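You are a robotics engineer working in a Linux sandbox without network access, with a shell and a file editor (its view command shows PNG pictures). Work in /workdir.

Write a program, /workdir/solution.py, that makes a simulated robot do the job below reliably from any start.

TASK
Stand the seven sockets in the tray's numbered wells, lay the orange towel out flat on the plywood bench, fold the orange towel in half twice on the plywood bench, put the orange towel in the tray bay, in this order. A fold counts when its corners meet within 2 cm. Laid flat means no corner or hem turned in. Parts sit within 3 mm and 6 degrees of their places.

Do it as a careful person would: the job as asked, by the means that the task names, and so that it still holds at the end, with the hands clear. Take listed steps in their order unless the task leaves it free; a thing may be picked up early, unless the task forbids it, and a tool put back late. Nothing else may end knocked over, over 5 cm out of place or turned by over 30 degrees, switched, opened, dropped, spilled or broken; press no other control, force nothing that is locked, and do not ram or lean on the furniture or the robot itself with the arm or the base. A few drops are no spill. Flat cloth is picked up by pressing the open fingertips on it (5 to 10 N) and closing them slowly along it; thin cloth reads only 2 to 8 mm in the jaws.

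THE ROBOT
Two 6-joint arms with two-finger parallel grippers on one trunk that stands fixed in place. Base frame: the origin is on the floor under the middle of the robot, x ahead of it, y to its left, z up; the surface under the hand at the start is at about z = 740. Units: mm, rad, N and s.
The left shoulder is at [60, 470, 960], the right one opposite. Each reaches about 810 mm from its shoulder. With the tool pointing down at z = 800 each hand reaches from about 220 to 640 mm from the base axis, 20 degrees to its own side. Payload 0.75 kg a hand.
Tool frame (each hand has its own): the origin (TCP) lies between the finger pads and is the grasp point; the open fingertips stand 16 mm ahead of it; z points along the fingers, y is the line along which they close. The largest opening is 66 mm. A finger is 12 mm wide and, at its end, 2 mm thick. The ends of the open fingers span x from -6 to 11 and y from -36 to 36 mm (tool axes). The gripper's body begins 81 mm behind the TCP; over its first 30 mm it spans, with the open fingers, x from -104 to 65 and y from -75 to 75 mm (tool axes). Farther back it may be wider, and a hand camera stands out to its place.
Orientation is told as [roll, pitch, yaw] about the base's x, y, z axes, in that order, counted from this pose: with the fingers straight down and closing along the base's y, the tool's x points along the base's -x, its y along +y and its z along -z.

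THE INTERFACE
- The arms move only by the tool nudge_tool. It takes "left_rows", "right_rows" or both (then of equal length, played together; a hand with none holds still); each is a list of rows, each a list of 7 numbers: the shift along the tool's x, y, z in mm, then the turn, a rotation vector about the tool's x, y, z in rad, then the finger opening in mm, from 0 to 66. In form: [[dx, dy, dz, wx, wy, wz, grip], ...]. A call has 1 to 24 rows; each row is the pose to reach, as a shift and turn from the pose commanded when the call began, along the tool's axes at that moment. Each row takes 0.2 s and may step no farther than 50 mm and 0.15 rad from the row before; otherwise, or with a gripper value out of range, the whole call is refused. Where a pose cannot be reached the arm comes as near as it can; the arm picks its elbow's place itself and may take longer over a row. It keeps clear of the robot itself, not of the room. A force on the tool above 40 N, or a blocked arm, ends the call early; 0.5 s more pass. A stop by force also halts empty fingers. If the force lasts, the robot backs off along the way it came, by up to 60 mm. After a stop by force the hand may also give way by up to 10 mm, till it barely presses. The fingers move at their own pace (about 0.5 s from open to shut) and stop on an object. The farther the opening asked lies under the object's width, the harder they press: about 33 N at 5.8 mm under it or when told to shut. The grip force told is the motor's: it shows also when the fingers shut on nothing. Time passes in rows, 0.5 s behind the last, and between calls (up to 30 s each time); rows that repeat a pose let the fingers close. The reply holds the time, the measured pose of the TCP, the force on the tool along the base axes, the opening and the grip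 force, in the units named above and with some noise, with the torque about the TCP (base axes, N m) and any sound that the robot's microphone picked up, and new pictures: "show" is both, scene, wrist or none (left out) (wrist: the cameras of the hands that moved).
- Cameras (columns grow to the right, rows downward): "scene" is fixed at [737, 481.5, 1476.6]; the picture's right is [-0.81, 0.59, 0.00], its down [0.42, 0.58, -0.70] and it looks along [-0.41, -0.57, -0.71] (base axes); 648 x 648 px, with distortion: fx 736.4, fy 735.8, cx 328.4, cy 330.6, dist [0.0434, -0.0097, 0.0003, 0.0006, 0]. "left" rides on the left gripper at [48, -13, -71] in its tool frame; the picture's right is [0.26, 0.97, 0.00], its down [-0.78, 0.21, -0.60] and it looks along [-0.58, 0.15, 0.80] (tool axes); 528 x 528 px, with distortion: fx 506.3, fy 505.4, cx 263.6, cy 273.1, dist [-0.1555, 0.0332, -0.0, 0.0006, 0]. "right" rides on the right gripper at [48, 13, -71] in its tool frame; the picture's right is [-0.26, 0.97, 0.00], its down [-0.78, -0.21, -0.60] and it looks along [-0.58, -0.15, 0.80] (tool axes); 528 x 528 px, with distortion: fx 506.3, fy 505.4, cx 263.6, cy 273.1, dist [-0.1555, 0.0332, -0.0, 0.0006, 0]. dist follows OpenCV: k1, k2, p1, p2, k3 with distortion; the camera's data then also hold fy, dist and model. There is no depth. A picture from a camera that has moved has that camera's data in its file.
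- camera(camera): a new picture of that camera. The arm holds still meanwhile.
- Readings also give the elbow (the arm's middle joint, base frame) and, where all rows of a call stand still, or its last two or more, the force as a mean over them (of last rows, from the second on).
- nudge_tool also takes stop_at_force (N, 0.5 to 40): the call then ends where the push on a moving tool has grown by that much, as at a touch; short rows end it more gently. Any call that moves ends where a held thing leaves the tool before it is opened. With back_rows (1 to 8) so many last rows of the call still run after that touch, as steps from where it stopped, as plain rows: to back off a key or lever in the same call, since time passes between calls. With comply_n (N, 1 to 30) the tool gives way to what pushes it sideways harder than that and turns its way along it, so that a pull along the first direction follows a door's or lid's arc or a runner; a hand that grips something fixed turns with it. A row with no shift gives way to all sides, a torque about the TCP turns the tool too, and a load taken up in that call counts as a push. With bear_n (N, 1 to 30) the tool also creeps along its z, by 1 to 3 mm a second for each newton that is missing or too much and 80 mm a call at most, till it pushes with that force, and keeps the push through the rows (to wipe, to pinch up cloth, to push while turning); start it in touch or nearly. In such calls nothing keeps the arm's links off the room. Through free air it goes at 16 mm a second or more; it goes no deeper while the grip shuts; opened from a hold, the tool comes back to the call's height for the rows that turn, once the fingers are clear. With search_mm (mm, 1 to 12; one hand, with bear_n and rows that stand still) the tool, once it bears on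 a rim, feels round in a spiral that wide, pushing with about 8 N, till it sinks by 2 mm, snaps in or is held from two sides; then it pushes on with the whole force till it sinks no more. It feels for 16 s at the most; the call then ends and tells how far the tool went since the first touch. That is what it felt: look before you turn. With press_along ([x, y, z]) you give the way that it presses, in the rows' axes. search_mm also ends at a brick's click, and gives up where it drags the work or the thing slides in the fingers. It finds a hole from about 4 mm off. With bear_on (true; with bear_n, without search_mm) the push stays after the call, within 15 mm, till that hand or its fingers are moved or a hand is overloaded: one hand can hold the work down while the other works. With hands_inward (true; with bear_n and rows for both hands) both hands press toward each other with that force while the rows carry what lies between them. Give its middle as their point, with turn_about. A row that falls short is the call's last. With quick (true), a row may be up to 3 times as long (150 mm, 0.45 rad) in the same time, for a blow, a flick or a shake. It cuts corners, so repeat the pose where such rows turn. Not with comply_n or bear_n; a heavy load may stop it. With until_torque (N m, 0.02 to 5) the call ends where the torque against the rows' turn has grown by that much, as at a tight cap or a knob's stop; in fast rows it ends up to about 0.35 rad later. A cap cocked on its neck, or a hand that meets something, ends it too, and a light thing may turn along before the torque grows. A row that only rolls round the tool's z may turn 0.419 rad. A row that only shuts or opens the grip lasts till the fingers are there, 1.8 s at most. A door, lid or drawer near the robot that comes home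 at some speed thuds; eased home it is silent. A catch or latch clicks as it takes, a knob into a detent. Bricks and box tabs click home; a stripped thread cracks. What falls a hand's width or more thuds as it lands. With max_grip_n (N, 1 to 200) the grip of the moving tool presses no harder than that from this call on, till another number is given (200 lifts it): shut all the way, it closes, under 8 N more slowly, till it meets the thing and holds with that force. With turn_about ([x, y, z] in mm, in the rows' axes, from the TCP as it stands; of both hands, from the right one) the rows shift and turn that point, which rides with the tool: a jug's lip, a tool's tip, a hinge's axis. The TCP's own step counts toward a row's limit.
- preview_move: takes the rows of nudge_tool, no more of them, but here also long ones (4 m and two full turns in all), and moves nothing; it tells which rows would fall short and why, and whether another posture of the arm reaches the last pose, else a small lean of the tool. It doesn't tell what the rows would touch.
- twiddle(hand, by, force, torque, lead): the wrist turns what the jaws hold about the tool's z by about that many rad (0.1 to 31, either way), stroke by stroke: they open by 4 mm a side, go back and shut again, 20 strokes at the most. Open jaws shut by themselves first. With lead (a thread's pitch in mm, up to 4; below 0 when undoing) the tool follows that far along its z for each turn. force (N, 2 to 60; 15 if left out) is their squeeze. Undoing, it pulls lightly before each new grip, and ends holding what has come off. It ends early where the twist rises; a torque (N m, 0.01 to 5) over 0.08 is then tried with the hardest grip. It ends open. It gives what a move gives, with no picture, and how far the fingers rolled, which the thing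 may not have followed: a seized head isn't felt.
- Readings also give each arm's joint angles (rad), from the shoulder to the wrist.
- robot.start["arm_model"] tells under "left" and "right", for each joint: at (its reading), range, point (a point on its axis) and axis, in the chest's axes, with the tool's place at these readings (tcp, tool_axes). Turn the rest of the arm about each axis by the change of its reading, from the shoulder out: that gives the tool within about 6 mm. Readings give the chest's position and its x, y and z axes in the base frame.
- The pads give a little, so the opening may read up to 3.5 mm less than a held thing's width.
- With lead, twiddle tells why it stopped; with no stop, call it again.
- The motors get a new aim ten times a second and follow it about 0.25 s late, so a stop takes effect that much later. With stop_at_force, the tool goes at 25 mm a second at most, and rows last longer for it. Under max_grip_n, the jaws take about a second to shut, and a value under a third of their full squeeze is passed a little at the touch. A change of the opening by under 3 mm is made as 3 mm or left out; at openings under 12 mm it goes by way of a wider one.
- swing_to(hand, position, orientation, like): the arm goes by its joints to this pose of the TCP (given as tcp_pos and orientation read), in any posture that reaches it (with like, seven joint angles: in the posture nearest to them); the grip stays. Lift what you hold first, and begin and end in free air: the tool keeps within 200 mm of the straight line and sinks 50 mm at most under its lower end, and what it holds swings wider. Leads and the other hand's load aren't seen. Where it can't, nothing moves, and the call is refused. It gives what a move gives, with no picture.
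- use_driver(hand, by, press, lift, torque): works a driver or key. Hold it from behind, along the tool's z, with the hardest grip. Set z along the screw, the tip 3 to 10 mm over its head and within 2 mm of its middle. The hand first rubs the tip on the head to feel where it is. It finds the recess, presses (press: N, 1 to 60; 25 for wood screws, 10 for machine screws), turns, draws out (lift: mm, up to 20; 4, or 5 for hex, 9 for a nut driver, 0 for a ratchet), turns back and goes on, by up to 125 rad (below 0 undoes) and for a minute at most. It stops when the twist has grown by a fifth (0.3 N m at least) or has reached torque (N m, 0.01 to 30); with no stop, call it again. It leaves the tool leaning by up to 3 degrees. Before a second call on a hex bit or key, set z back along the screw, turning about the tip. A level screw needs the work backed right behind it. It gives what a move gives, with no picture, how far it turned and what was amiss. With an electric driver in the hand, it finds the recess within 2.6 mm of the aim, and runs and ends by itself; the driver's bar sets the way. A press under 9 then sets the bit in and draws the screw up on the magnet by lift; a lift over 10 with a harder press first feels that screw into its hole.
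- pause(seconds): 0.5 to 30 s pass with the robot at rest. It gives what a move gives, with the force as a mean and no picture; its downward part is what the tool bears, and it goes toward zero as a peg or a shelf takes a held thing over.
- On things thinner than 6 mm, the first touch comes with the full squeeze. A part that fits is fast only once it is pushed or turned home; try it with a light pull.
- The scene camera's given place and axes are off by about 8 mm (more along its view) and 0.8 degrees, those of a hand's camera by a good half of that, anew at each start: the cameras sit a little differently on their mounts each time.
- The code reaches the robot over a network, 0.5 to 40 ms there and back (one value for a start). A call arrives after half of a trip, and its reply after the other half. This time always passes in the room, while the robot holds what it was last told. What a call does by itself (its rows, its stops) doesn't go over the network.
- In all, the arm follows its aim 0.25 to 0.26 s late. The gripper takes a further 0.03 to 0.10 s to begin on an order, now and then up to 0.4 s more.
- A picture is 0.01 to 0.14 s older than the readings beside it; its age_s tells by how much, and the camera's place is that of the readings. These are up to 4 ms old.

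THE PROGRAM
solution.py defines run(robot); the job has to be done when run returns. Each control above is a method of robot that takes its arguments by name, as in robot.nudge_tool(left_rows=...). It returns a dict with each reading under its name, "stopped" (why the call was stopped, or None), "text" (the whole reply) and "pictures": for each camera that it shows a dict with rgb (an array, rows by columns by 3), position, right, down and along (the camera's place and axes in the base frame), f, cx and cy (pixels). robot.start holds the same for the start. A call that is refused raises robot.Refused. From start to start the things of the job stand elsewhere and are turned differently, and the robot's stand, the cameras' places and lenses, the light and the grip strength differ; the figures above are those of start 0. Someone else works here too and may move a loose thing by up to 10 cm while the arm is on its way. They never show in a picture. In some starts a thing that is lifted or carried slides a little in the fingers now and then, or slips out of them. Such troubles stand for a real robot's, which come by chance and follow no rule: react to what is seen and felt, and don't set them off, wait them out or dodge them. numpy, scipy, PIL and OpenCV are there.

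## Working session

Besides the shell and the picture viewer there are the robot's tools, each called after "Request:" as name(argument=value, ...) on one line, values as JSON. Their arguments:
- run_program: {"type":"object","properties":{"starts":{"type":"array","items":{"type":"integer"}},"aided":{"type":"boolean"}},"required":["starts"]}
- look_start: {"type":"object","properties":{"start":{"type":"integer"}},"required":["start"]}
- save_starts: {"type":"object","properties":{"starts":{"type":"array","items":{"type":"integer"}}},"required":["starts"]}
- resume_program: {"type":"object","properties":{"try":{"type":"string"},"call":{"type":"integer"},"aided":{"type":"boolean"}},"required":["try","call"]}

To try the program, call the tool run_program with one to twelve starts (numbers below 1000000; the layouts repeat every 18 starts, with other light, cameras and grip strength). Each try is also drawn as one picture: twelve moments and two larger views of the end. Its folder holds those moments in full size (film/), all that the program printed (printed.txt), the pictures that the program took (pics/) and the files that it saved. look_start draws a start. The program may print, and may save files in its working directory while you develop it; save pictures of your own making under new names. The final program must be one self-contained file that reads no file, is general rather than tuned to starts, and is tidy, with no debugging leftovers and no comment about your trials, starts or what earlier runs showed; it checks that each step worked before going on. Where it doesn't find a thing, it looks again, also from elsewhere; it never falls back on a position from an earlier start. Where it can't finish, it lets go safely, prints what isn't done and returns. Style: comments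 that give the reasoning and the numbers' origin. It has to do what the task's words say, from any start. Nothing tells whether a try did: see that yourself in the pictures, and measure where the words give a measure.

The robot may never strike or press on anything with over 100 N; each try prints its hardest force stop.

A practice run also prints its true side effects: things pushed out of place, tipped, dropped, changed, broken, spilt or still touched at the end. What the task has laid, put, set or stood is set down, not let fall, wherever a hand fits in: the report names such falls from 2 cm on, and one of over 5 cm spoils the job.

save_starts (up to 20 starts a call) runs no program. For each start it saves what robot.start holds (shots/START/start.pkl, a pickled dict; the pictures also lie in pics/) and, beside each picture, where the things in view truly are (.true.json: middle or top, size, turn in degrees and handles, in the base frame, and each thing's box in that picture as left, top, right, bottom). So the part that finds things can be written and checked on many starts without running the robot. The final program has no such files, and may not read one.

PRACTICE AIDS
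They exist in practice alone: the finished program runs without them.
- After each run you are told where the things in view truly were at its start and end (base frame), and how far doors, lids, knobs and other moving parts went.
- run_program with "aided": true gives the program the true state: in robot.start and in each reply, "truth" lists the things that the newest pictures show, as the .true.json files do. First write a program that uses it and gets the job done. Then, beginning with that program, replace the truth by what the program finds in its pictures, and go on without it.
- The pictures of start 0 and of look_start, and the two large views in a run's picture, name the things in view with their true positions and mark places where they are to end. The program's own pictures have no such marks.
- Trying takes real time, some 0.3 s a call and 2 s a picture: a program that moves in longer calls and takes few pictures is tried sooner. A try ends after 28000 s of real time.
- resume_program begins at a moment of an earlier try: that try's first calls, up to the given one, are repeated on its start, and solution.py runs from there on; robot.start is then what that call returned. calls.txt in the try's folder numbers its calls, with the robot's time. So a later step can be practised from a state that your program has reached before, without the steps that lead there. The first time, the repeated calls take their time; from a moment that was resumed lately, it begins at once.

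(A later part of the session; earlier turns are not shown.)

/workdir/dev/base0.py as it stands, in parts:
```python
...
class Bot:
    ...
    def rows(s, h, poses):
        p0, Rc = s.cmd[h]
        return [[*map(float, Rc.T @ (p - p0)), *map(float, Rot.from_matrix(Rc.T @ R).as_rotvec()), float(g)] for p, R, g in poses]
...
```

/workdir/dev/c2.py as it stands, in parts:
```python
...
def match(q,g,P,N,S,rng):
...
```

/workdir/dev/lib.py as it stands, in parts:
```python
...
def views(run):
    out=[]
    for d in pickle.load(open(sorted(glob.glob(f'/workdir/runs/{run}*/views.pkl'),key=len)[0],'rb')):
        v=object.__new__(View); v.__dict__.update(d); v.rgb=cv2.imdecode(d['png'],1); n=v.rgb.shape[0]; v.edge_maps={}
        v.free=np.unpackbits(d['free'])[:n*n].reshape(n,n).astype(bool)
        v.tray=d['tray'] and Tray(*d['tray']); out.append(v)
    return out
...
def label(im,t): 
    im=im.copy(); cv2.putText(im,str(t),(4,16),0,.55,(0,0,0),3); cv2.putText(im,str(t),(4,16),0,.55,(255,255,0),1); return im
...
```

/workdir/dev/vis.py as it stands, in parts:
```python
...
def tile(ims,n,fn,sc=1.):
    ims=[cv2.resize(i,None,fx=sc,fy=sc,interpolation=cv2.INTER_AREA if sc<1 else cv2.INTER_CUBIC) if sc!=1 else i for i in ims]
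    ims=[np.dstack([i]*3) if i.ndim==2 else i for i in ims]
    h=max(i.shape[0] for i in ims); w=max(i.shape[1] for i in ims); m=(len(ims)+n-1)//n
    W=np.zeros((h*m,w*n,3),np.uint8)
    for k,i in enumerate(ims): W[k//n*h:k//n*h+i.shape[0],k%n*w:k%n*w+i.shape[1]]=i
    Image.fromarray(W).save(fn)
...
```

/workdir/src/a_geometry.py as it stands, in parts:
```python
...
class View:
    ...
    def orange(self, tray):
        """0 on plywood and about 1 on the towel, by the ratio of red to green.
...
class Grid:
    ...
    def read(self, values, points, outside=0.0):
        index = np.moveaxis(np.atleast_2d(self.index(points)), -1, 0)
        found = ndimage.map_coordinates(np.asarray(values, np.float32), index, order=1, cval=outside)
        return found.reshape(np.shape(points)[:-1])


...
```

```bash
cd /workdir; cat > dev/mv.py <<'E'
import sys,glob,re,numpy as np
for a in sys.argv[1:]:
    run,r=a.split(':'); lo,hi=map(int,r.split('-')); L=open(sorted(glob.glob(f'/workdir/runs/{run}*/log.txt'),key=len)[0]).read().split('\n')
    tp=np.array(re.findall(r'\[([^\]]*)\]',[l for l in L if 'calibrated' in l][-1])[1].split(),float); print('==',a); rows={}
    for l in L:
        m=re.match(r'\[(\d+) \d+s\]\s+mv (\w) tip \[([^\]]*)\] goal-p \[([^\]]*)\] rot \[([^\]]*)\] F \[([^\]]*)\] gap (\S+)(.*)',l)
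        if m and lo<=int(m[1])<=hi:
            t=np.array(m[3].split(),float); f=lambda s:' '.join(f'{float(x):.0f}' for x in s.split())
            rows.setdefault(int(m[1]),[]).append(f"{m[2]} ({t[0]-tp[0]+250:.0f},{tp[1]-145-t[1]:.0f},{t[2]-740:.0f}) lag[{f(m[4])}] rot[{f(m[5])}] F[{f(m[6])}] g{float(m[7]):.1f}{m[8].strip()[:70]}")
    for k,v in rows.items(): print(k,' | '.join(v))
E
python3 dev/mv.py 048_start125:386-397 048_start125:413-433 048_start113:358-367 048_start112:347-357; grep -E "fits|STATE|ATTEMPT" runs/048_start116/log.txt | awk -F'[][ ]' '$2>=350 && $2<=400 || $2>640' | cut -c1-150;  grep -E "SOCKETS" runs/048_*/log.txt | cut -c1-190
```

```text
== 048_start125:386-397
387 l (231,50,131) lag[2 -1 13] rot[-1 -1 -0] F[-2 1 0] g4.1 | r (226,444,138) lag[2 -4 7] rot[-0 -1 -0] F[-4 0 -1] g3.7
388 l (252,50,132) lag[3 -2 16] rot[-2 -1 0] F[-4 3 0] g4.1 | r (239,444,135) lag[1 -3 6] rot[-0 -1 -0] F[-5 0 -1] g3.7
390 l (179,47,63) lag[1 -2 13] rot[-1 -1 0] F[-4 3 1] g3.7 | r (174,446,63) lag[1 -2 13] rot[-0 -2 -1] F[4 2 -1] g3.7
392 l (142,45,44) lag[4 0 11] rot[-1 -0 0] F[-2 0 1] g3.7 | r (139,442,44) lag[1 -2 11] rot[-0 -1 -0] F[3 2 -2] g3.7
393 l (127,41,26) lag[1 -2 11] rot[-1 -0 0] F[2 -3 0] g3.7 | r (118,438,26) lag[1 -4 11] rot[-0 -1 -0] F[4 2 -1] g3.7
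394 l (109,41,10) lag[2 -4 21] rot[-1 -1 0] F[6 -6 1] g3.7 | r (105,439,22) lag[1 -5 10] rot[-0 -1 -0] F[2 2 -3] g3.7
396 l (93,35,12) lag[-5 -10 19] rot[-1 -1 -0] F[4 -5 2] g50.0 | r (83,445,22) lag[0 1 9] rot[0 -2 0] F[3 1 -2] g50.3
397 l (88,35,69) lag[-0 -10 32] rot[-2 -2 -0] F[1 -0 -2] g49.6 | r (80,445,89) lag[3 2 12] rot[0 -2 0] F[-1 -1 -3] g50.3
== 048_start125:413-433
414 r (24,426,260) lag[0 2 10] rot[0 -1 0] F[0 1 -1] g66.0
415 r (22,426,264) lag[-0 2 10] rot[-0 -1 1] F[0 -0 -1] g66.0
416 l (92,33,44) lag[-2 -7 11] rot[-1 -1 -0] F[-2 2 1] g26.9
417 l (93,42,37) lag[-5 -6 8] rot[-1 -0 -0] F[-0 1 2] g26.9
418 l (90,40,21) lag[-4 -7 9] rot[-1 -1 -0] F[-0 -1 1] g26.9
419 l (90,41,12) lag[-4 -7 11] rot[-1 -1 -0] F[1 -1 0] g26.9
420 l (98,45,8) lag[-3 -3 14] rot[-0 -0 -0] F[-2 3 5] g2.4
421 r (82,425,54) lag[-3 -0 2] rot[-0 -0 0] F[0 0 1] g26.9
422 r (80,426,34) lag[-3 1 1] rot[-0 0 0] F[1 0 1] g26.9
423 r (79,426,21) lag[-2 2 2] rot[0 -0 0] F[0 -1 1] g26.9
424 r (80,424,15) lag[-3 1 1] rot[0 0 0] F[2 -2 0] g26.9
425 r (86,423,2) lag[1 -0 12] rot[-0 -0 -0] F[-4 0 7] g2.7
427 l (107,42,30) lag[3 -3 12] rot[-1 -1 -0] F[-3 4 -0] g2.4 | r (93,424,32) lag[5 1 10] rot[0 -1 0] F[0 -0 -3] g2.4
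428 l (123,48,54) lag[-1 -5 10] rot[-1 -1 -0] F[-4 5 1] g2.4 | r (126,427,58) lag[2 0 4] rot[0 -0 0] F[-2 -0 0] g2.4
429 l (90,51,35) lag[-1 -2 6] rot[-0 -0 -0] F[0 0 2] g2.4 | r (99,429,35) lag[-2 1 1] rot[-0 -0 0] F[2 1 0] g2.4
430 l (69,45,10) lag[-0 -6 19] rot[-1 -1 -0] F[3 -2 1] g2.4 | r (73,428,17) lag[0 1 7] rot[0 -1 -0] F[4 2 -2] g2.4
431 l (55,45,16) lag[2 -7 24] rot[-2 -1 -0] F[4 -6 -2] g2.4 | r (63,429,21) lag[-1 1 6] rot[0 -1 0] F[2 0 -2] g2.4
433 l (41,45,17) lag[1 -8 22] rot[-2 -1 -0] F[3 -5 -2] g34.7 | r (47,429,22) lag[-0 2 6] rot[0 -1 0] F[2 -1 -2] g35.0
== 048_start113:358-367
358 l (226,52,132) lag[6 2 12] rot[-1 -1 1] F[-1 -1 0] g3.7 | r (223,445,138) lag[3 -3 7] rot[-0 -1 -0] F[-3 2 0] g2.7
359 l (253,54,134) lag[5 1 14] rot[-1 -1 0] F[-4 4 1] g3.7 | r (237,444,136) lag[2 -2 7] rot[-0 -1 -0] F[-3 1 -1] g2.7
361 l (176,50,66) lag[3 1 10] rot[-1 -1 1] F[-4 2 -1] g3.7 | r (172,445,67) lag[0 -2 9] rot[-0 -1 0] F[3 2 -2] g2.7
363 l (144,46,43) lag[2 0 9] rot[-1 -0 0] F[-2 -1 0] g3.7 | r (140,440,50) lag[-2 -1 1] rot[0 0 0] F[-0 2 1] g2.7
364 l (125,44,23) lag[1 -1 12] rot[-0 -1 0] F[2 -5 0] g3.7 | r (118,439,26) lag[-3 -2 0] rot[-0 0 -0] F[0 2 1] g2.7
365 l (108,43,10) lag[3 -3 22] rot[-1 -1 0] F[4 -10 -1] g3.7 | r (102,440,17) lag[-2 -1 4] rot[-0 -1 -0] F[2 4 -1] g2.7
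367 l (91,37,11) lag[-4 -8 22] rot[-2 -1 -0] F[5 -6 -0] g50.1 | r (76,444,14) lag[0 3 6] rot[1 -1 1] F[2 -0 -2] g49.8
== 048_start112:347-357
348 l (233,51,135) lag[3 -1 10] rot[-1 -1 0] F[-2 -0 1] g4.3 | r (234,447,140) lag[1 -4 5] rot[0 -1 -1] F[-2 1 1] g4.3
349 l (254,52,130) lag[4 -1 14] rot[-1 -1 0] F[-4 3 -2] g4.3 | r (244,446,135) lag[1 -3 5] rot[-0 -1 -0] F[-2 1 -1] g4.3
351 l (182,50,70) lag[0 -2 6] rot[-1 -0 1] F[-3 2 -0] g4.3 | r (182,448,65) lag[-1 -2 11] rot[0 -2 -0] F[4 2 -1] g4.3
353 l (145,45,34) lag[2 -3 14] rot[-2 -1 0] F[0 -2 -0] g4.3 | r (148,444,48) lag[-3 -1 5] rot[-0 -0 -0] F[1 2 -1] g4.3
354 l (126,43,20) lag[3 -5 20] rot[-2 -2 0] F[4 -8 -2] g4.3 | r (125,443,30) lag[-2 -2 1] rot[-0 0 -0] F[1 1 0] g4.3
355 l (111,44,20) lag[4 -5 21] rot[-2 -1 0] F[3 -7 -1] g4.3 | r (112,444,20) lag[-2 -3 1] rot[-0 0 -0] F[0 2 2] g4.3
357 l (94,40,19) lag[-2 -9 22] rot[-2 -2 -0] F[3 -4 -2] g49.7 | r (86,450,14) lag[1 3 7] rot[0 -1 -0] F[2 0 -1] g50.0
[354 604s] STATE heap 1.02 ['pair', 'hem', 'turn', 'turn']
[354 604s] fits 434.00 290.00 [1.6 1.8 2.1 1. ] 5.69 1.02
[393 684s] STATE strip 0.47
[393 684s] fits 434.00 145.00 [-4.1  1.8  5.   7.7] 8.66 0.95
[394 684s] ATTEMPT 0 packet None
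[658 1319s] STATE strip 0.42
[658 1319s] fits 434.00 145.00 [ -8.5 -18.4   2.8   6.3] 11.26 0.85
[659 1319s] ATTEMPT 1 packet None
runs/048_start112/log.txt:[201 258s] SOCKETS 11:1.2/0 13:1.1/0 15:1.9/0 17:1.1/0 19:1.1/0 22:0.8/0 24:1.7/0 [502.0, 223.0, 760.0] -90.00
runs/048_start112/log.txt:[717 1346s] SOCKETS 11:1.2/0 13:1.1/0 15:1.9/0 17:1.1/0 19:1.1/0 22:0.8/0 24:1.7/0 [502.0, 223.0, 760.0] -90.00
runs/048_start113/log.txt:[215 282s] SOCKETS 11:2.3/0 13:1.6/0 15:0.5/0 17:1.4/0 19:0.4/0 22:0.5/0 24:1.2/0 [500.0, 174.0, 760.0] -91.00
runs/048_start113/log.txt:[781 1496s] SOCKETS 11:1.4/0 13:1.7/0 15:0.9/0 17:0.8/0 19:0.8/0 22:0.5/0 24:1.2/0 [500.0, 174.0, 760.0] -91.00
runs/048_start116/log.txt:[236 312s] SOCKETS 11:1.2/0 13:1.1/0 15:0.7/0 17:0.5/0 19:0.5/0 22:1.4/0 24:0.6/0 [503.0, 124.0, 760.0] -90.00
runs/048_start116/log.txt:[668 1330s] SOCKETS 11:1.4/0 13:0.4/0 15:0.7/0 17:0.5/0 19:1.5/0 22:1.2/0 24:1.1/0 [500.0, 129.0, 760.0] -90.00
runs/048_start121/log.txt:[317 408s] SOCKETS 11:0.8/0 13:1.8/0 15:2.1/0 17:1.8/0 19:0.7/0 22:2.0/0 24:3.3/0 [501.0, 79.0, 760.0] -91.00
runs/048_start121/log.txt:[893 1635s] SOCKETS 11:1.7/0 13:1.8/0 15:2.1/0 17:1.9/0 19:0.7/0 22:2.0/0 24:3.3/0 [500.0, 80.0, 760.0] -91.00
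runs/048_start125/log.txt:[241 303s] SOCKETS 11:0.6/0 13:1.4/0 15:0.7/0 17:1.8/0 19:1.1/0 22:1.3/0 24:1.7/0 [552.0, 173.0, 760.0] -90.00
runs/048_start125/log.txt:[762 1490s] SOCKETS 11:0.6/0 13:1.4/0 15:0.7/0 17:1.8/0 19:1.1/0 22:1.3/0 24:1.7/0 [552.0, 173.0, 760.0] -90.00
runs/048_start133/log.txt:[230 319s] SOCKETS 11:1.4/0 13:1.8/0 15:0.7/0 17:1.1/0 19:0.5/0 22:1.2/0 24:1.3/0 [502.0, 24.0, 760.0] -90.00
runs/048_start133/log.txt:[677 1331s] SOCKETS 11:1.4/0 13:1.5/0 15:0.7/0 17:1.1/0 19:0.5/0 22:1.2/0 24:2.5/0 [502.0, 24.0, 760.0] -90.00
```

```bash
cd /workdir/dev; python3 sc.py -n 6 048_start116; grep -E "fits|STATE" ../runs/048_start116/log.txt | cut -c1-130 | head -40
```

```text
[240 319s] STATE heap 0.22 []
[251 344s] STATE heap 0.30 []
[272 399s] STATE heap 0.45 []
[298 472s] STATE heap 0.68 ['pair', 'hem']
[326 537s] STATE heap 0.78 ['pair', 'hem', 'turn']
[354 604s] STATE heap 1.02 ['pair', 'hem', 'turn', 'turn']
[354 604s] fits 434.00 290.00 [1.6 1.8 2.1 1. ] 5.69 1.02
[393 684s] STATE strip 0.47
[393 684s] fits 434.00 145.00 [-4.1  1.8  5.   7.7] 8.66 0.95
[418 735s] STATE heap 0.26 []
[441 802s] STATE heap 0.19 ['pair', 'hem']
[456 840s] STATE heap 0.44 []
[478 898s] STATE heap 0.62 ['pair', 'diagonal']
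[493 940s] STATE heap 0.30 []
[516 1006s] STATE heap 0.45 ['pair', 'diagonal']
[540 1068s] STATE heap 0.80 ['pair', 'diagonal', 'pair', 'hem']
[540 1068s] fits 434.00 290.00 [-23.5 -14.1 -37.  -38.5] 38.14 0.80
[567 1125s] STATE heap 0.97 ['pair', 'diagonal', 'pair', 'hem', 'turn']
[567 1125s] fits 434.00 290.00 [ -9.2  -8.5  -5.1 -28.3] 23.96 0.97
[593 1190s] STATE heap 0.87 ['pair', 'diagonal', 'pair', 'hem', 'turn', 'turn']
[593 1190s] fits 434.00 290.00 [  0.4 -40.2  11.7 -49.9] 13.64 0.87
[620 1248s] STATE heap 0.98 ['pair', 'diagonal', 'pair', 'hem', 'turn', 'turn', 'turn']
[620 1248s] fits 434.00 290.00 [-8.1 -9.1 -2.2 -0.7] 15.21 0.98
[658 1319s] STATE strip 0.42
[658 1319s] fits 434.00 145.00 [ -8.5 -18.4   2.8   6.3] 11.26 0.85
```

View /tmp/o.png

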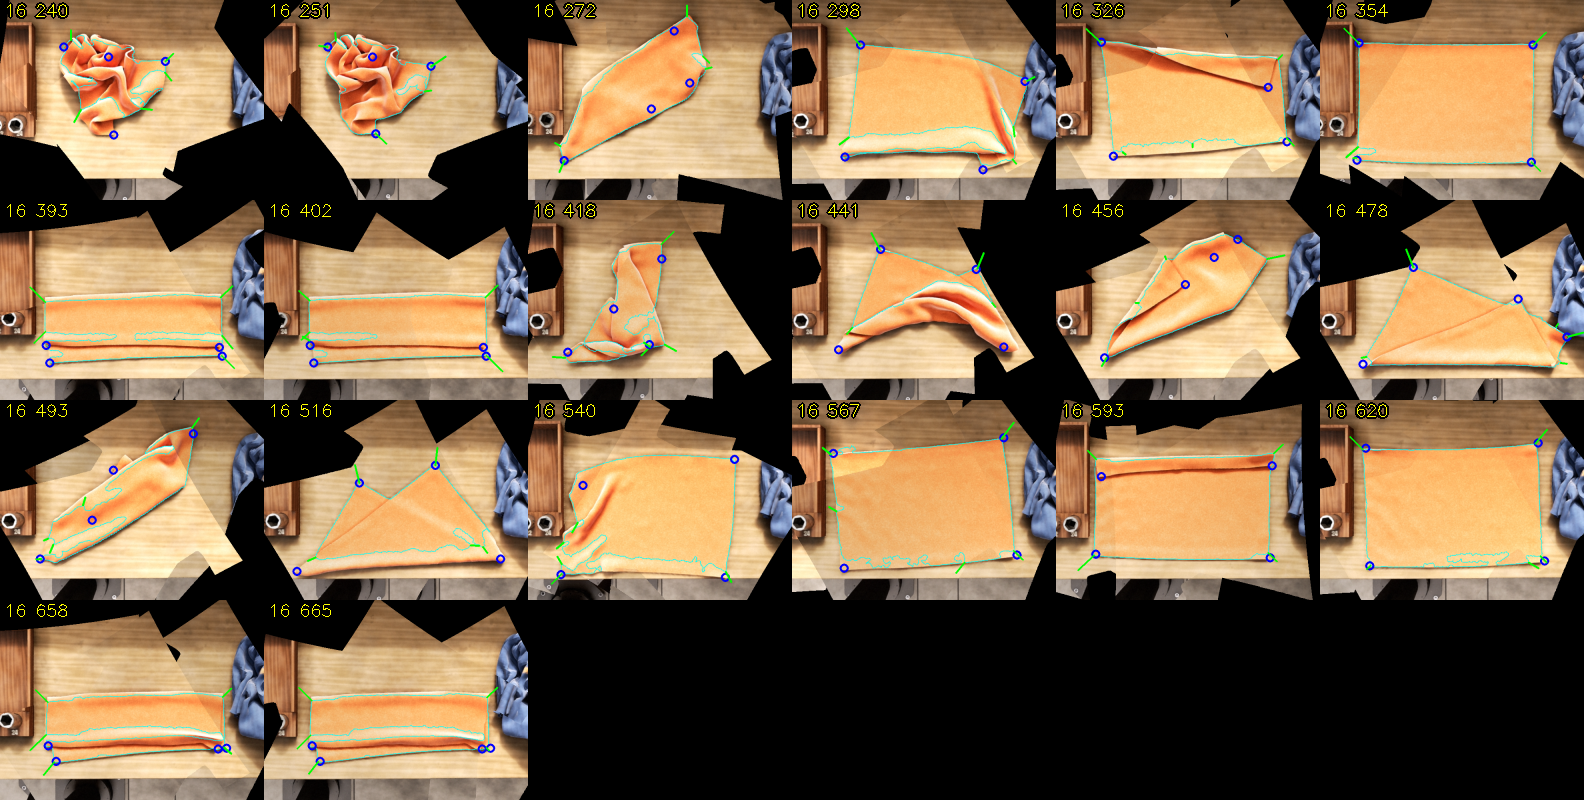

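```bash
cd /workdir/dev; cat > b1.py <<'E'
from lib import *
vs=[v for v in views('048_start116') if v.tag=='scan']
ims=[]
for lo,hi in ((385,393),(652,658),(290,298),(560,567)):
    U=[u for u in vs if lo<u.call<=hi]; print([(u.call,u.cam) for u in U])
    for u in U[:2]:
        o=u.orange(u.tray); ims+= [label(u.rgb,f'{u.call} {u.cam}'), np.dstack([np.uint8(np.clip(o,0,1)*255),np.uint8((o>0.3)*160),np.uint8(u.rgb[...,1]>246)*255])]
tile([cv2.resize(i,(396,396),interpolation=cv2.INTER_AREA) for i in ims[:12]],4,'/tmp/o.png')
E
python3 b1.py
```

```text
[(387, 'right'), (389, 'right'), (393, 'right')]
[(654, 'right'), (656, 'right'), (658, 'right')]
[(294, 'right'), (296, 'right'), (298, 'right')]
[(563, 'right'), (565, 'right'), (567, 'right')]
```

View /tmp/o.png

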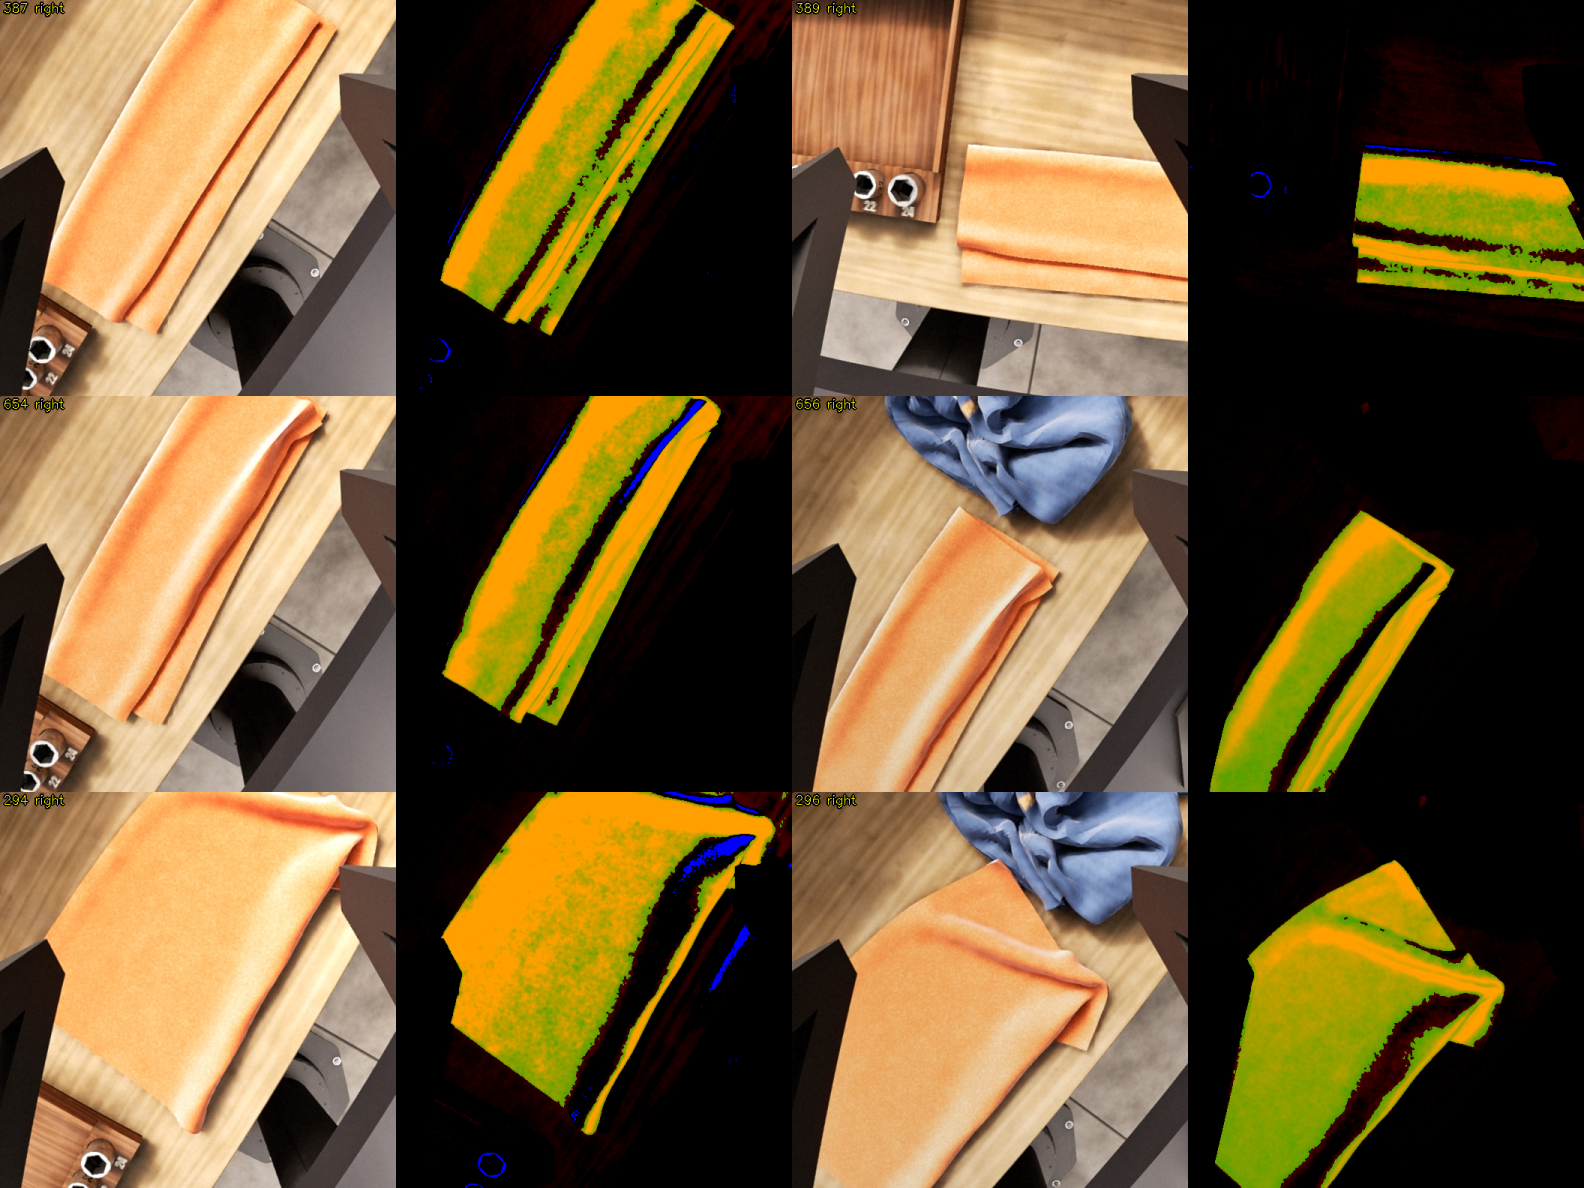

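```bash
cd /workdir; ls; wc -l src/*; cat src/a_geometry.py
```

```text
__pycache__
dev
log.txt
pics
runs
shots
solution.py
src
src_bak_1430
src_bak_1630
src_bak_1640
src_bak_1745
src_bak_1815
src_bak_1945
src_bak_2030
src_bak_2215
src_bak_2320
src_bak_2355
start0
   282 src/a_geometry.py
   250 src/b_arm.py
   204 src/c_tray.py
   140 src/d_cell.py
   530 src/e_sockets.py
   863 src/f_towel.py
  2269 total
import cv2
import numpy as np
from scipy import ndimage
from scipy.spatial.transform import Rotation

# ======================================================================================
# Geometry and pictures
# ======================================================================================

BENCH = 740.0                       # height of the bench top; calibration takes up any offset
TIP = 16.0                          # the fingertips stand this far ahead of the TCP
OPEN = 66.0                         # largest opening of the fingers
UP = np.array([0.0, 0.0, 1.0])
FINGERS_DOWN = np.diag([-1.0, 1.0, -1.0])   # tool axes (columns) at roll = pitch = yaw = 0


class Stuck(Exception):
    """A step cannot be finished; the text says why."""


def norm(v):
    return float(np.linalg.norm(v))


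def unit(v):
    return np.asarray(v, float) / max(norm(v), 1e-9)


def turn(vector):
    """Rotation matrix of a rotation vector."""
    return cv2.Rodrigues(np.array(vector, float))[0]


def turn_vector(matrix):
    return Rotation.from_matrix(matrix).as_rotvec()


def heading(angle):
    """Level unit vector at this angle from the base's x."""
    return np.array([np.cos(angle), np.sin(angle), 0.0])


def bearing(v):
    return float(np.arctan2(v[1], v[0]))


def wrap(angle, period=2 * np.pi):
    return (angle + period / 2) % period - period / 2


def at(xy, z):
    return np.array([xy[0], xy[1], z], float)


def tool_axes(yaw, lean=0.0, towards=None):
    """Fingers down and turned by yaw, then leant so that they point towards a bearing.

    Leaning towards the yaw itself (the default) keeps the closing line level.
    """
    towards = yaw if towards is None else towards
    return turn(lean * heading(towards - np.pi / 2)) @ turn(yaw * UP) @ FINGERS_DOWN


def lean_and_yaw(axes):
    """The inverse of tool_axes: the lean as a rotation vector, and the yaw."""
    swing = np.cross(-UP, axes[:, 2])
    lean = unit(swing) * np.arctan2(norm(swing), -axes[2, 2])
    return lean, bearing((turn(-lean) @ axes @ FINGERS_DOWN)[:, 0])


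def peaks(scores, apart, least=-np.inf):
    """Indices of a map's local maxima, the highest first."""
    found = np.argwhere((scores == ndimage.maximum_filter(scores, 2 * apart + 1)) & (scores > least))
    return sorted(map(tuple, found), key=lambda index: -scores[index])


class View:
    """A picture with its camera's place (pos), axes (rows: right, down, along) and lens."""

    def __init__(self, data):
        self.rgb = np.asarray(data["rgb"])
        self.pos = np.array(data["position"], float)
        self.axes = Rotation.from_matrix([data["right"], data["down"], data["along"]]).as_matrix()
        self.focal = np.array([data["f"], data.get("fy", data["f"])], float)
        self.centre = np.array([data["cx"], data["cy"]], float)
        self.dist = np.array(data.get("dist", np.zeros(5)), float)
        self.free = np.ones(self.rgb.shape[:2], bool)   # False where the fingers hide the room
        self.edge_maps = {}

    def placed(self, pos, axes):
        other = object.__new__(View)
        other.__dict__.update(self.__dict__, pos=pos, axes=axes)
        return other

    def moved(self, step, pivot):
        """The camera turned by step[:3] about pivot and shifted by step[3:]."""
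        spin = turn(step[:3])
        return self.placed(pivot + spin @ (self.pos - pivot) + step[3:], self.axes @ spin.T)

    def project(self, points):
        """Pixels of points; those behind the camera or far off its axis land far outside."""
        local = (np.asarray(points, float) - self.pos) @ self.axes.T
        depth = np.maximum(local[..., 2], 1e-3)
        x, y = local[..., 0] / depth, local[..., 1] / depth
        outside = x * x + y * y > 1.0
        x, y = np.where(outside, 0, x), np.where(outside, 0, y)
        k1, k2, p1, p2, k3 = self.dist
        r = x * x + y * y
        bulge = 1 + r * (k1 + r * (k2 + r * k3))
        bent = np.stack([x * bulge + 2 * p1 * x * y + p2 * (r + 2 * x * x),
                         y * bulge + 2 * p2 * x * y + p1 * (r + 2 * y * y)], -1)
        return np.where(outside[..., None], -1e4, bent * self.focal + self.centre)

    def rays(self, pixels):
        bent = (np.reshape(pixels, (-1, 1, 2)) - self.centre) / self.focal
        flat = cv2.undistortPoints(bent.astype(float), np.eye(3), self.dist)[:, 0]
        return (np.c_[flat, np.ones(len(flat))] @ self.axes).reshape(np.shape(pixels)[:-1] + (3,))

    def hit(self, pixels, z):
        """Where the pixels' rays meet the level plane at height z."""
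        rays = self.rays(pixels)
        return self.pos + rays * (z - self.pos[2]) / rays[..., 2:]

    def sees(self, pixels, margin=2):
        rows, columns = self.free.shape
        u, v = np.moveaxis(np.rint(pixels).astype(int), -1, 0)
        inside = (u >= margin) & (u < columns - margin) & (v >= margin) & (v < rows - margin)
        return inside & self.free[np.clip(v, 0, rows - 1), np.clip(u, 0, columns - 1)]

    def hide(self, points, margin=5):
        """Mark what lies behind a convex body, given by points on it, as not seen."""
        pixels = self.project(points).reshape(-1, 2)
        pixels = pixels[pixels[:, 0] > -1e3].astype(np.int32)
        if len(pixels) > 2:
            body, hull = np.zeros(self.free.shape, np.uint8), cv2.convexHull(pixels)
            cv2.polylines(cv2.fillConvexPoly(body, hull, 1), [hull], True, 1, 2 * margin)
            self.free = self.free & (body == 0)

    def resample(self, points, image=None):
        """The picture (or a map of its size) at a grid of points, and which of them it shows."""
        pixels = self.project(points).astype(np.float32)
        image = self.rgb if image is None else image
        values = cv2.remap(image, pixels[..., 0], pixels[..., 1], cv2.INTER_LINEAR,
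                           borderMode=cv2.BORDER_REPLICATE)
        return values, self.sees(pixels)

    def rectified(self, grid, z):
        """The picture as a map of the level plane at height z; it has no camera."""
        flat = self.placed(None, None)
        (flat.rgb, flat.free), flat.edge_maps = self.resample(grid.points(z)), {}
        return flat

    def grey(self):
        grey = cv2.GaussianBlur(self.rgb.astype(np.float32) @ np.float32([0.45, 0.35, 0.2]), (0, 0), 0.7)
        return grey / max(float(np.median(grey[self.free])), 20.0)

    def redness(self, blur=1.0):
        """Hue between yellow (0) and red (1): about 0.4 for plywood, 0.65 for tray and towel."""
        r, g, b = cv2.split(cv2.GaussianBlur(self.rgb.astype(np.float32), (0, 0), blur))
        return np.clip((r - g) / np.maximum(r - b, 0.15 * r + 4), 0, 1)

    def orange(self, tray):
        """0 on plywood and about 1 on the towel, by the ratio of red to green.

        Where red is overexposed that ratio fails, but the towel still has less blue than wood.
        """
        r, g, b = cv2.split(cv2.GaussianBlur(self.rgb.astype(np.float32), (0, 0), 0.8) + 6)
        # The terms with 285 undo the cameras' roll-off in bright places.
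        red, yellow = np.log(r / g * (285 - g) / (285 - r)), np.log(g / b * ((285 - b) / (285 - g)) ** 0.23)
        beside = self.placed(self.pos, self.axes)
        beside.hide(np.linspace(tray.corners()[:, None], tray.corners(), 12), 3)
        plywood = beside.free & (red > 0.25) & (red < 0.8) & (r > 60) & (r < 245)
        wood_red, wood_yellow = (np.median(red[plywood]), np.median(yellow[plywood])) if plywood.sum() > 2000 else (0.5, 0.42)
        orange = np.minimum((red - wood_red) / 1.1, (r - g - 28) / 50 + np.maximum(235 - r, 0) / 40)
        orange = np.maximum(orange, np.clip((r - 240) / 20, 0, 1) * (yellow - wood_yellow - 0.06) / 0.2)
        return np.where(beside.free, orange, (orange - 0.38) / 0.62).astype(np.float32)    # the tray's wood reads 0.2 to 0.5

    def edges(self, blur):
        """Each pixel's edge as a complex number: strength (0 to 1) and its normal's angle doubled."""
        if blur not in self.edge_maps:
            r, g, b = cv2.split(cv2.GaussianBlur(np.log(self.rgb + np.float32(20)), (0, 0), blur))
            slopes = [cv2.Sobel(c, -1, 1, 0) + 1j * cv2.Sobel(c, -1, 0, 1) for c in ((r + g + b) / 3, r - b)]
            doubled = (slopes[0] ** 2 + 2 * slopes[1] ** 2) * (blur / 8) ** 2
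            strength = np.sqrt(np.abs(doubled)) + 1e-6
            self.edge_maps[blur] = doubled / (strength * (strength + 0.03))
        return self.edge_maps[blur]

    def agreement(self, points, ahead, blur):
        """How well rows of model edges (from points to ahead) lie on the picture's: -1 to 1."""
        pixels, edges = self.project(points), self.edges(blur)
        normal = (self.project(ahead) - pixels) @ [1j, -1]
        u, v = np.moveaxis(pixels.astype(np.float32), -1, 0)
        found = cv2.remap(np.dstack([edges.real, edges.imag]).astype(np.float32), u, v, cv2.INTER_LINEAR) @ [1, 1j]
        return ((found * normal.conj() ** 2).real / (np.abs(normal) ** 2 + 1e-9) * self.sees(pixels)).mean(-1)


class Grid:
    """A rectangle of the bench, sampled so that map[i, j] lies at low + step * (i, j)."""

    def __init__(self, low, high, step):
        self.low, self.step = np.array(low[:2], float), step
        self.shape = tuple(int(n) for n in np.ceil((np.array(high[:2]) - self.low) / step) + 1)

    def points(self, z):
        xy = self.place(np.stack(np.indices(self.shape), -1))
        return np.dstack([xy, np.full(self.shape, float(z))])

    def place(self, index):
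        return self.low + self.step * np.asarray(index, float)

    def index(self, points):
        return (np.asarray(points)[..., :2] - self.low) / self.step

    def read(self, values, points, outside=0.0):
        index = np.moveaxis(np.atleast_2d(self.index(points)), -1, 0)
        found = ndimage.map_coordinates(np.asarray(values, np.float32), index, order=1, cval=outside)
        return found.reshape(np.shape(points)[:-1])


class Outline:
    """Sample points of a model's edges, each with the edge's direction and a way across it."""

    def __init__(self):
        self.points, self.along, self.across = np.zeros((3, 0, 3))

    def add(self, points, along, across):
        self.points = np.vstack([self.points, points])
        self.along = np.vstack([self.along, np.broadcast_to(along, np.shape(points))])
        self.across = np.vstack([self.across, np.broadcast_to(across, np.shape(points))])

    def line(self, a, b, across, count, trim=0.08):
        part = np.linspace(trim, 1 - trim, count)[:, None]
        self.add((1 - part) * a + part * b, unit(np.subtract(b, a)), across)

    def circle(self, centre, radius, count, axes=np.eye(3)):
        angle = np.arange(count) * 2 * np.pi / count
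        out = np.c_[np.cos(angle), np.sin(angle), 0 * angle] @ axes.T
        self.add(centre + radius * out, np.cross(axes[:, 2], out), out)

    def seek(self, view, image, reach, rising=True):
        """Look across each point, up to reach pixels either way, for the image's edge.

        With rising, only edges count at which the image grows in the direction across.
        Returns the edges' pixels, their normals and their strength (0 where there is none).
        """
        pixels = view.project(self.points)
        tangent = view.project(self.points + 0.3 * self.along) - pixels
        normal = tangent[:, ::-1] * [1, -1] / (np.linalg.norm(tangent, axis=1)[:, None] + 1e-9)
        side = ((view.project(self.points + 0.3 * self.across) - pixels) * normal).sum(1)
        normal *= np.sign(side)[:, None]
        offsets = np.arange(-reach - 1.5, reach + 1.6, 0.5)
        probes = pixels[:, None] + offsets[:, None] * normal[:, None]
        slide = normal[:, None, ::-1] * [1, -1]     # averaging along the edge quietens the grain
        profile = sum(ndimage.map_coordinates(image, np.moveaxis(probes + k * slide, -1, 0)[::-1], order=1)
                      for k in (-1, 0, 1)) / 3
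        slope = profile[:, 4:] - profile[:, :-4]
        slope = slope if rising else np.abs(slope)
        rows, peak = np.arange(len(slope)), slope[:, 1:-1].argmax(1) + 1
        before, top, after = slope[rows, peak - 1], slope[rows, peak], slope[rows, peak + 1]
        fine = np.clip(0.5 * (before - after) / (before - 2 * top + after - 1e-9), -1, 1)
        offset = offsets[peak + 2] + 0.5 * fine
        found = view.sees(probes[:, 0]) & view.sees(probes[:, -1]) & (top >= before) & (top >= after)
        return pixels + offset[:, None] * normal, normal, np.where(found, np.maximum(top, 0), 0)


def robust_fit(misses, start, spread, width):
    """Improve parameters so that misses(parameters), in pixels, vanish.

    Misses well beyond width count as outliers; spread is how far from zero each parameter is
    expected. Returns the parameters, the misses left and the data's information matrix.
    """
    first = misses(start)
    slopes = np.array([(misses(start + 1e-2 * step) - first) / 1e-2 for step in np.diag(spread)]).T
    left = first
    for stage in (2.0, 1.5, 1.2, 1.0, 1.0):
        weight = 1 / (1 + (left / (width * stage)) ** 2) ** 2
        information = slopes.T @ (slopes * weight[:, None])
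        step = -np.linalg.solve(information + np.eye(len(start)), slopes.T @ (first * weight) + start / spread)
        left = first + slopes @ step
    return start + step * spread, left, information / np.outer(spread, spread)
```

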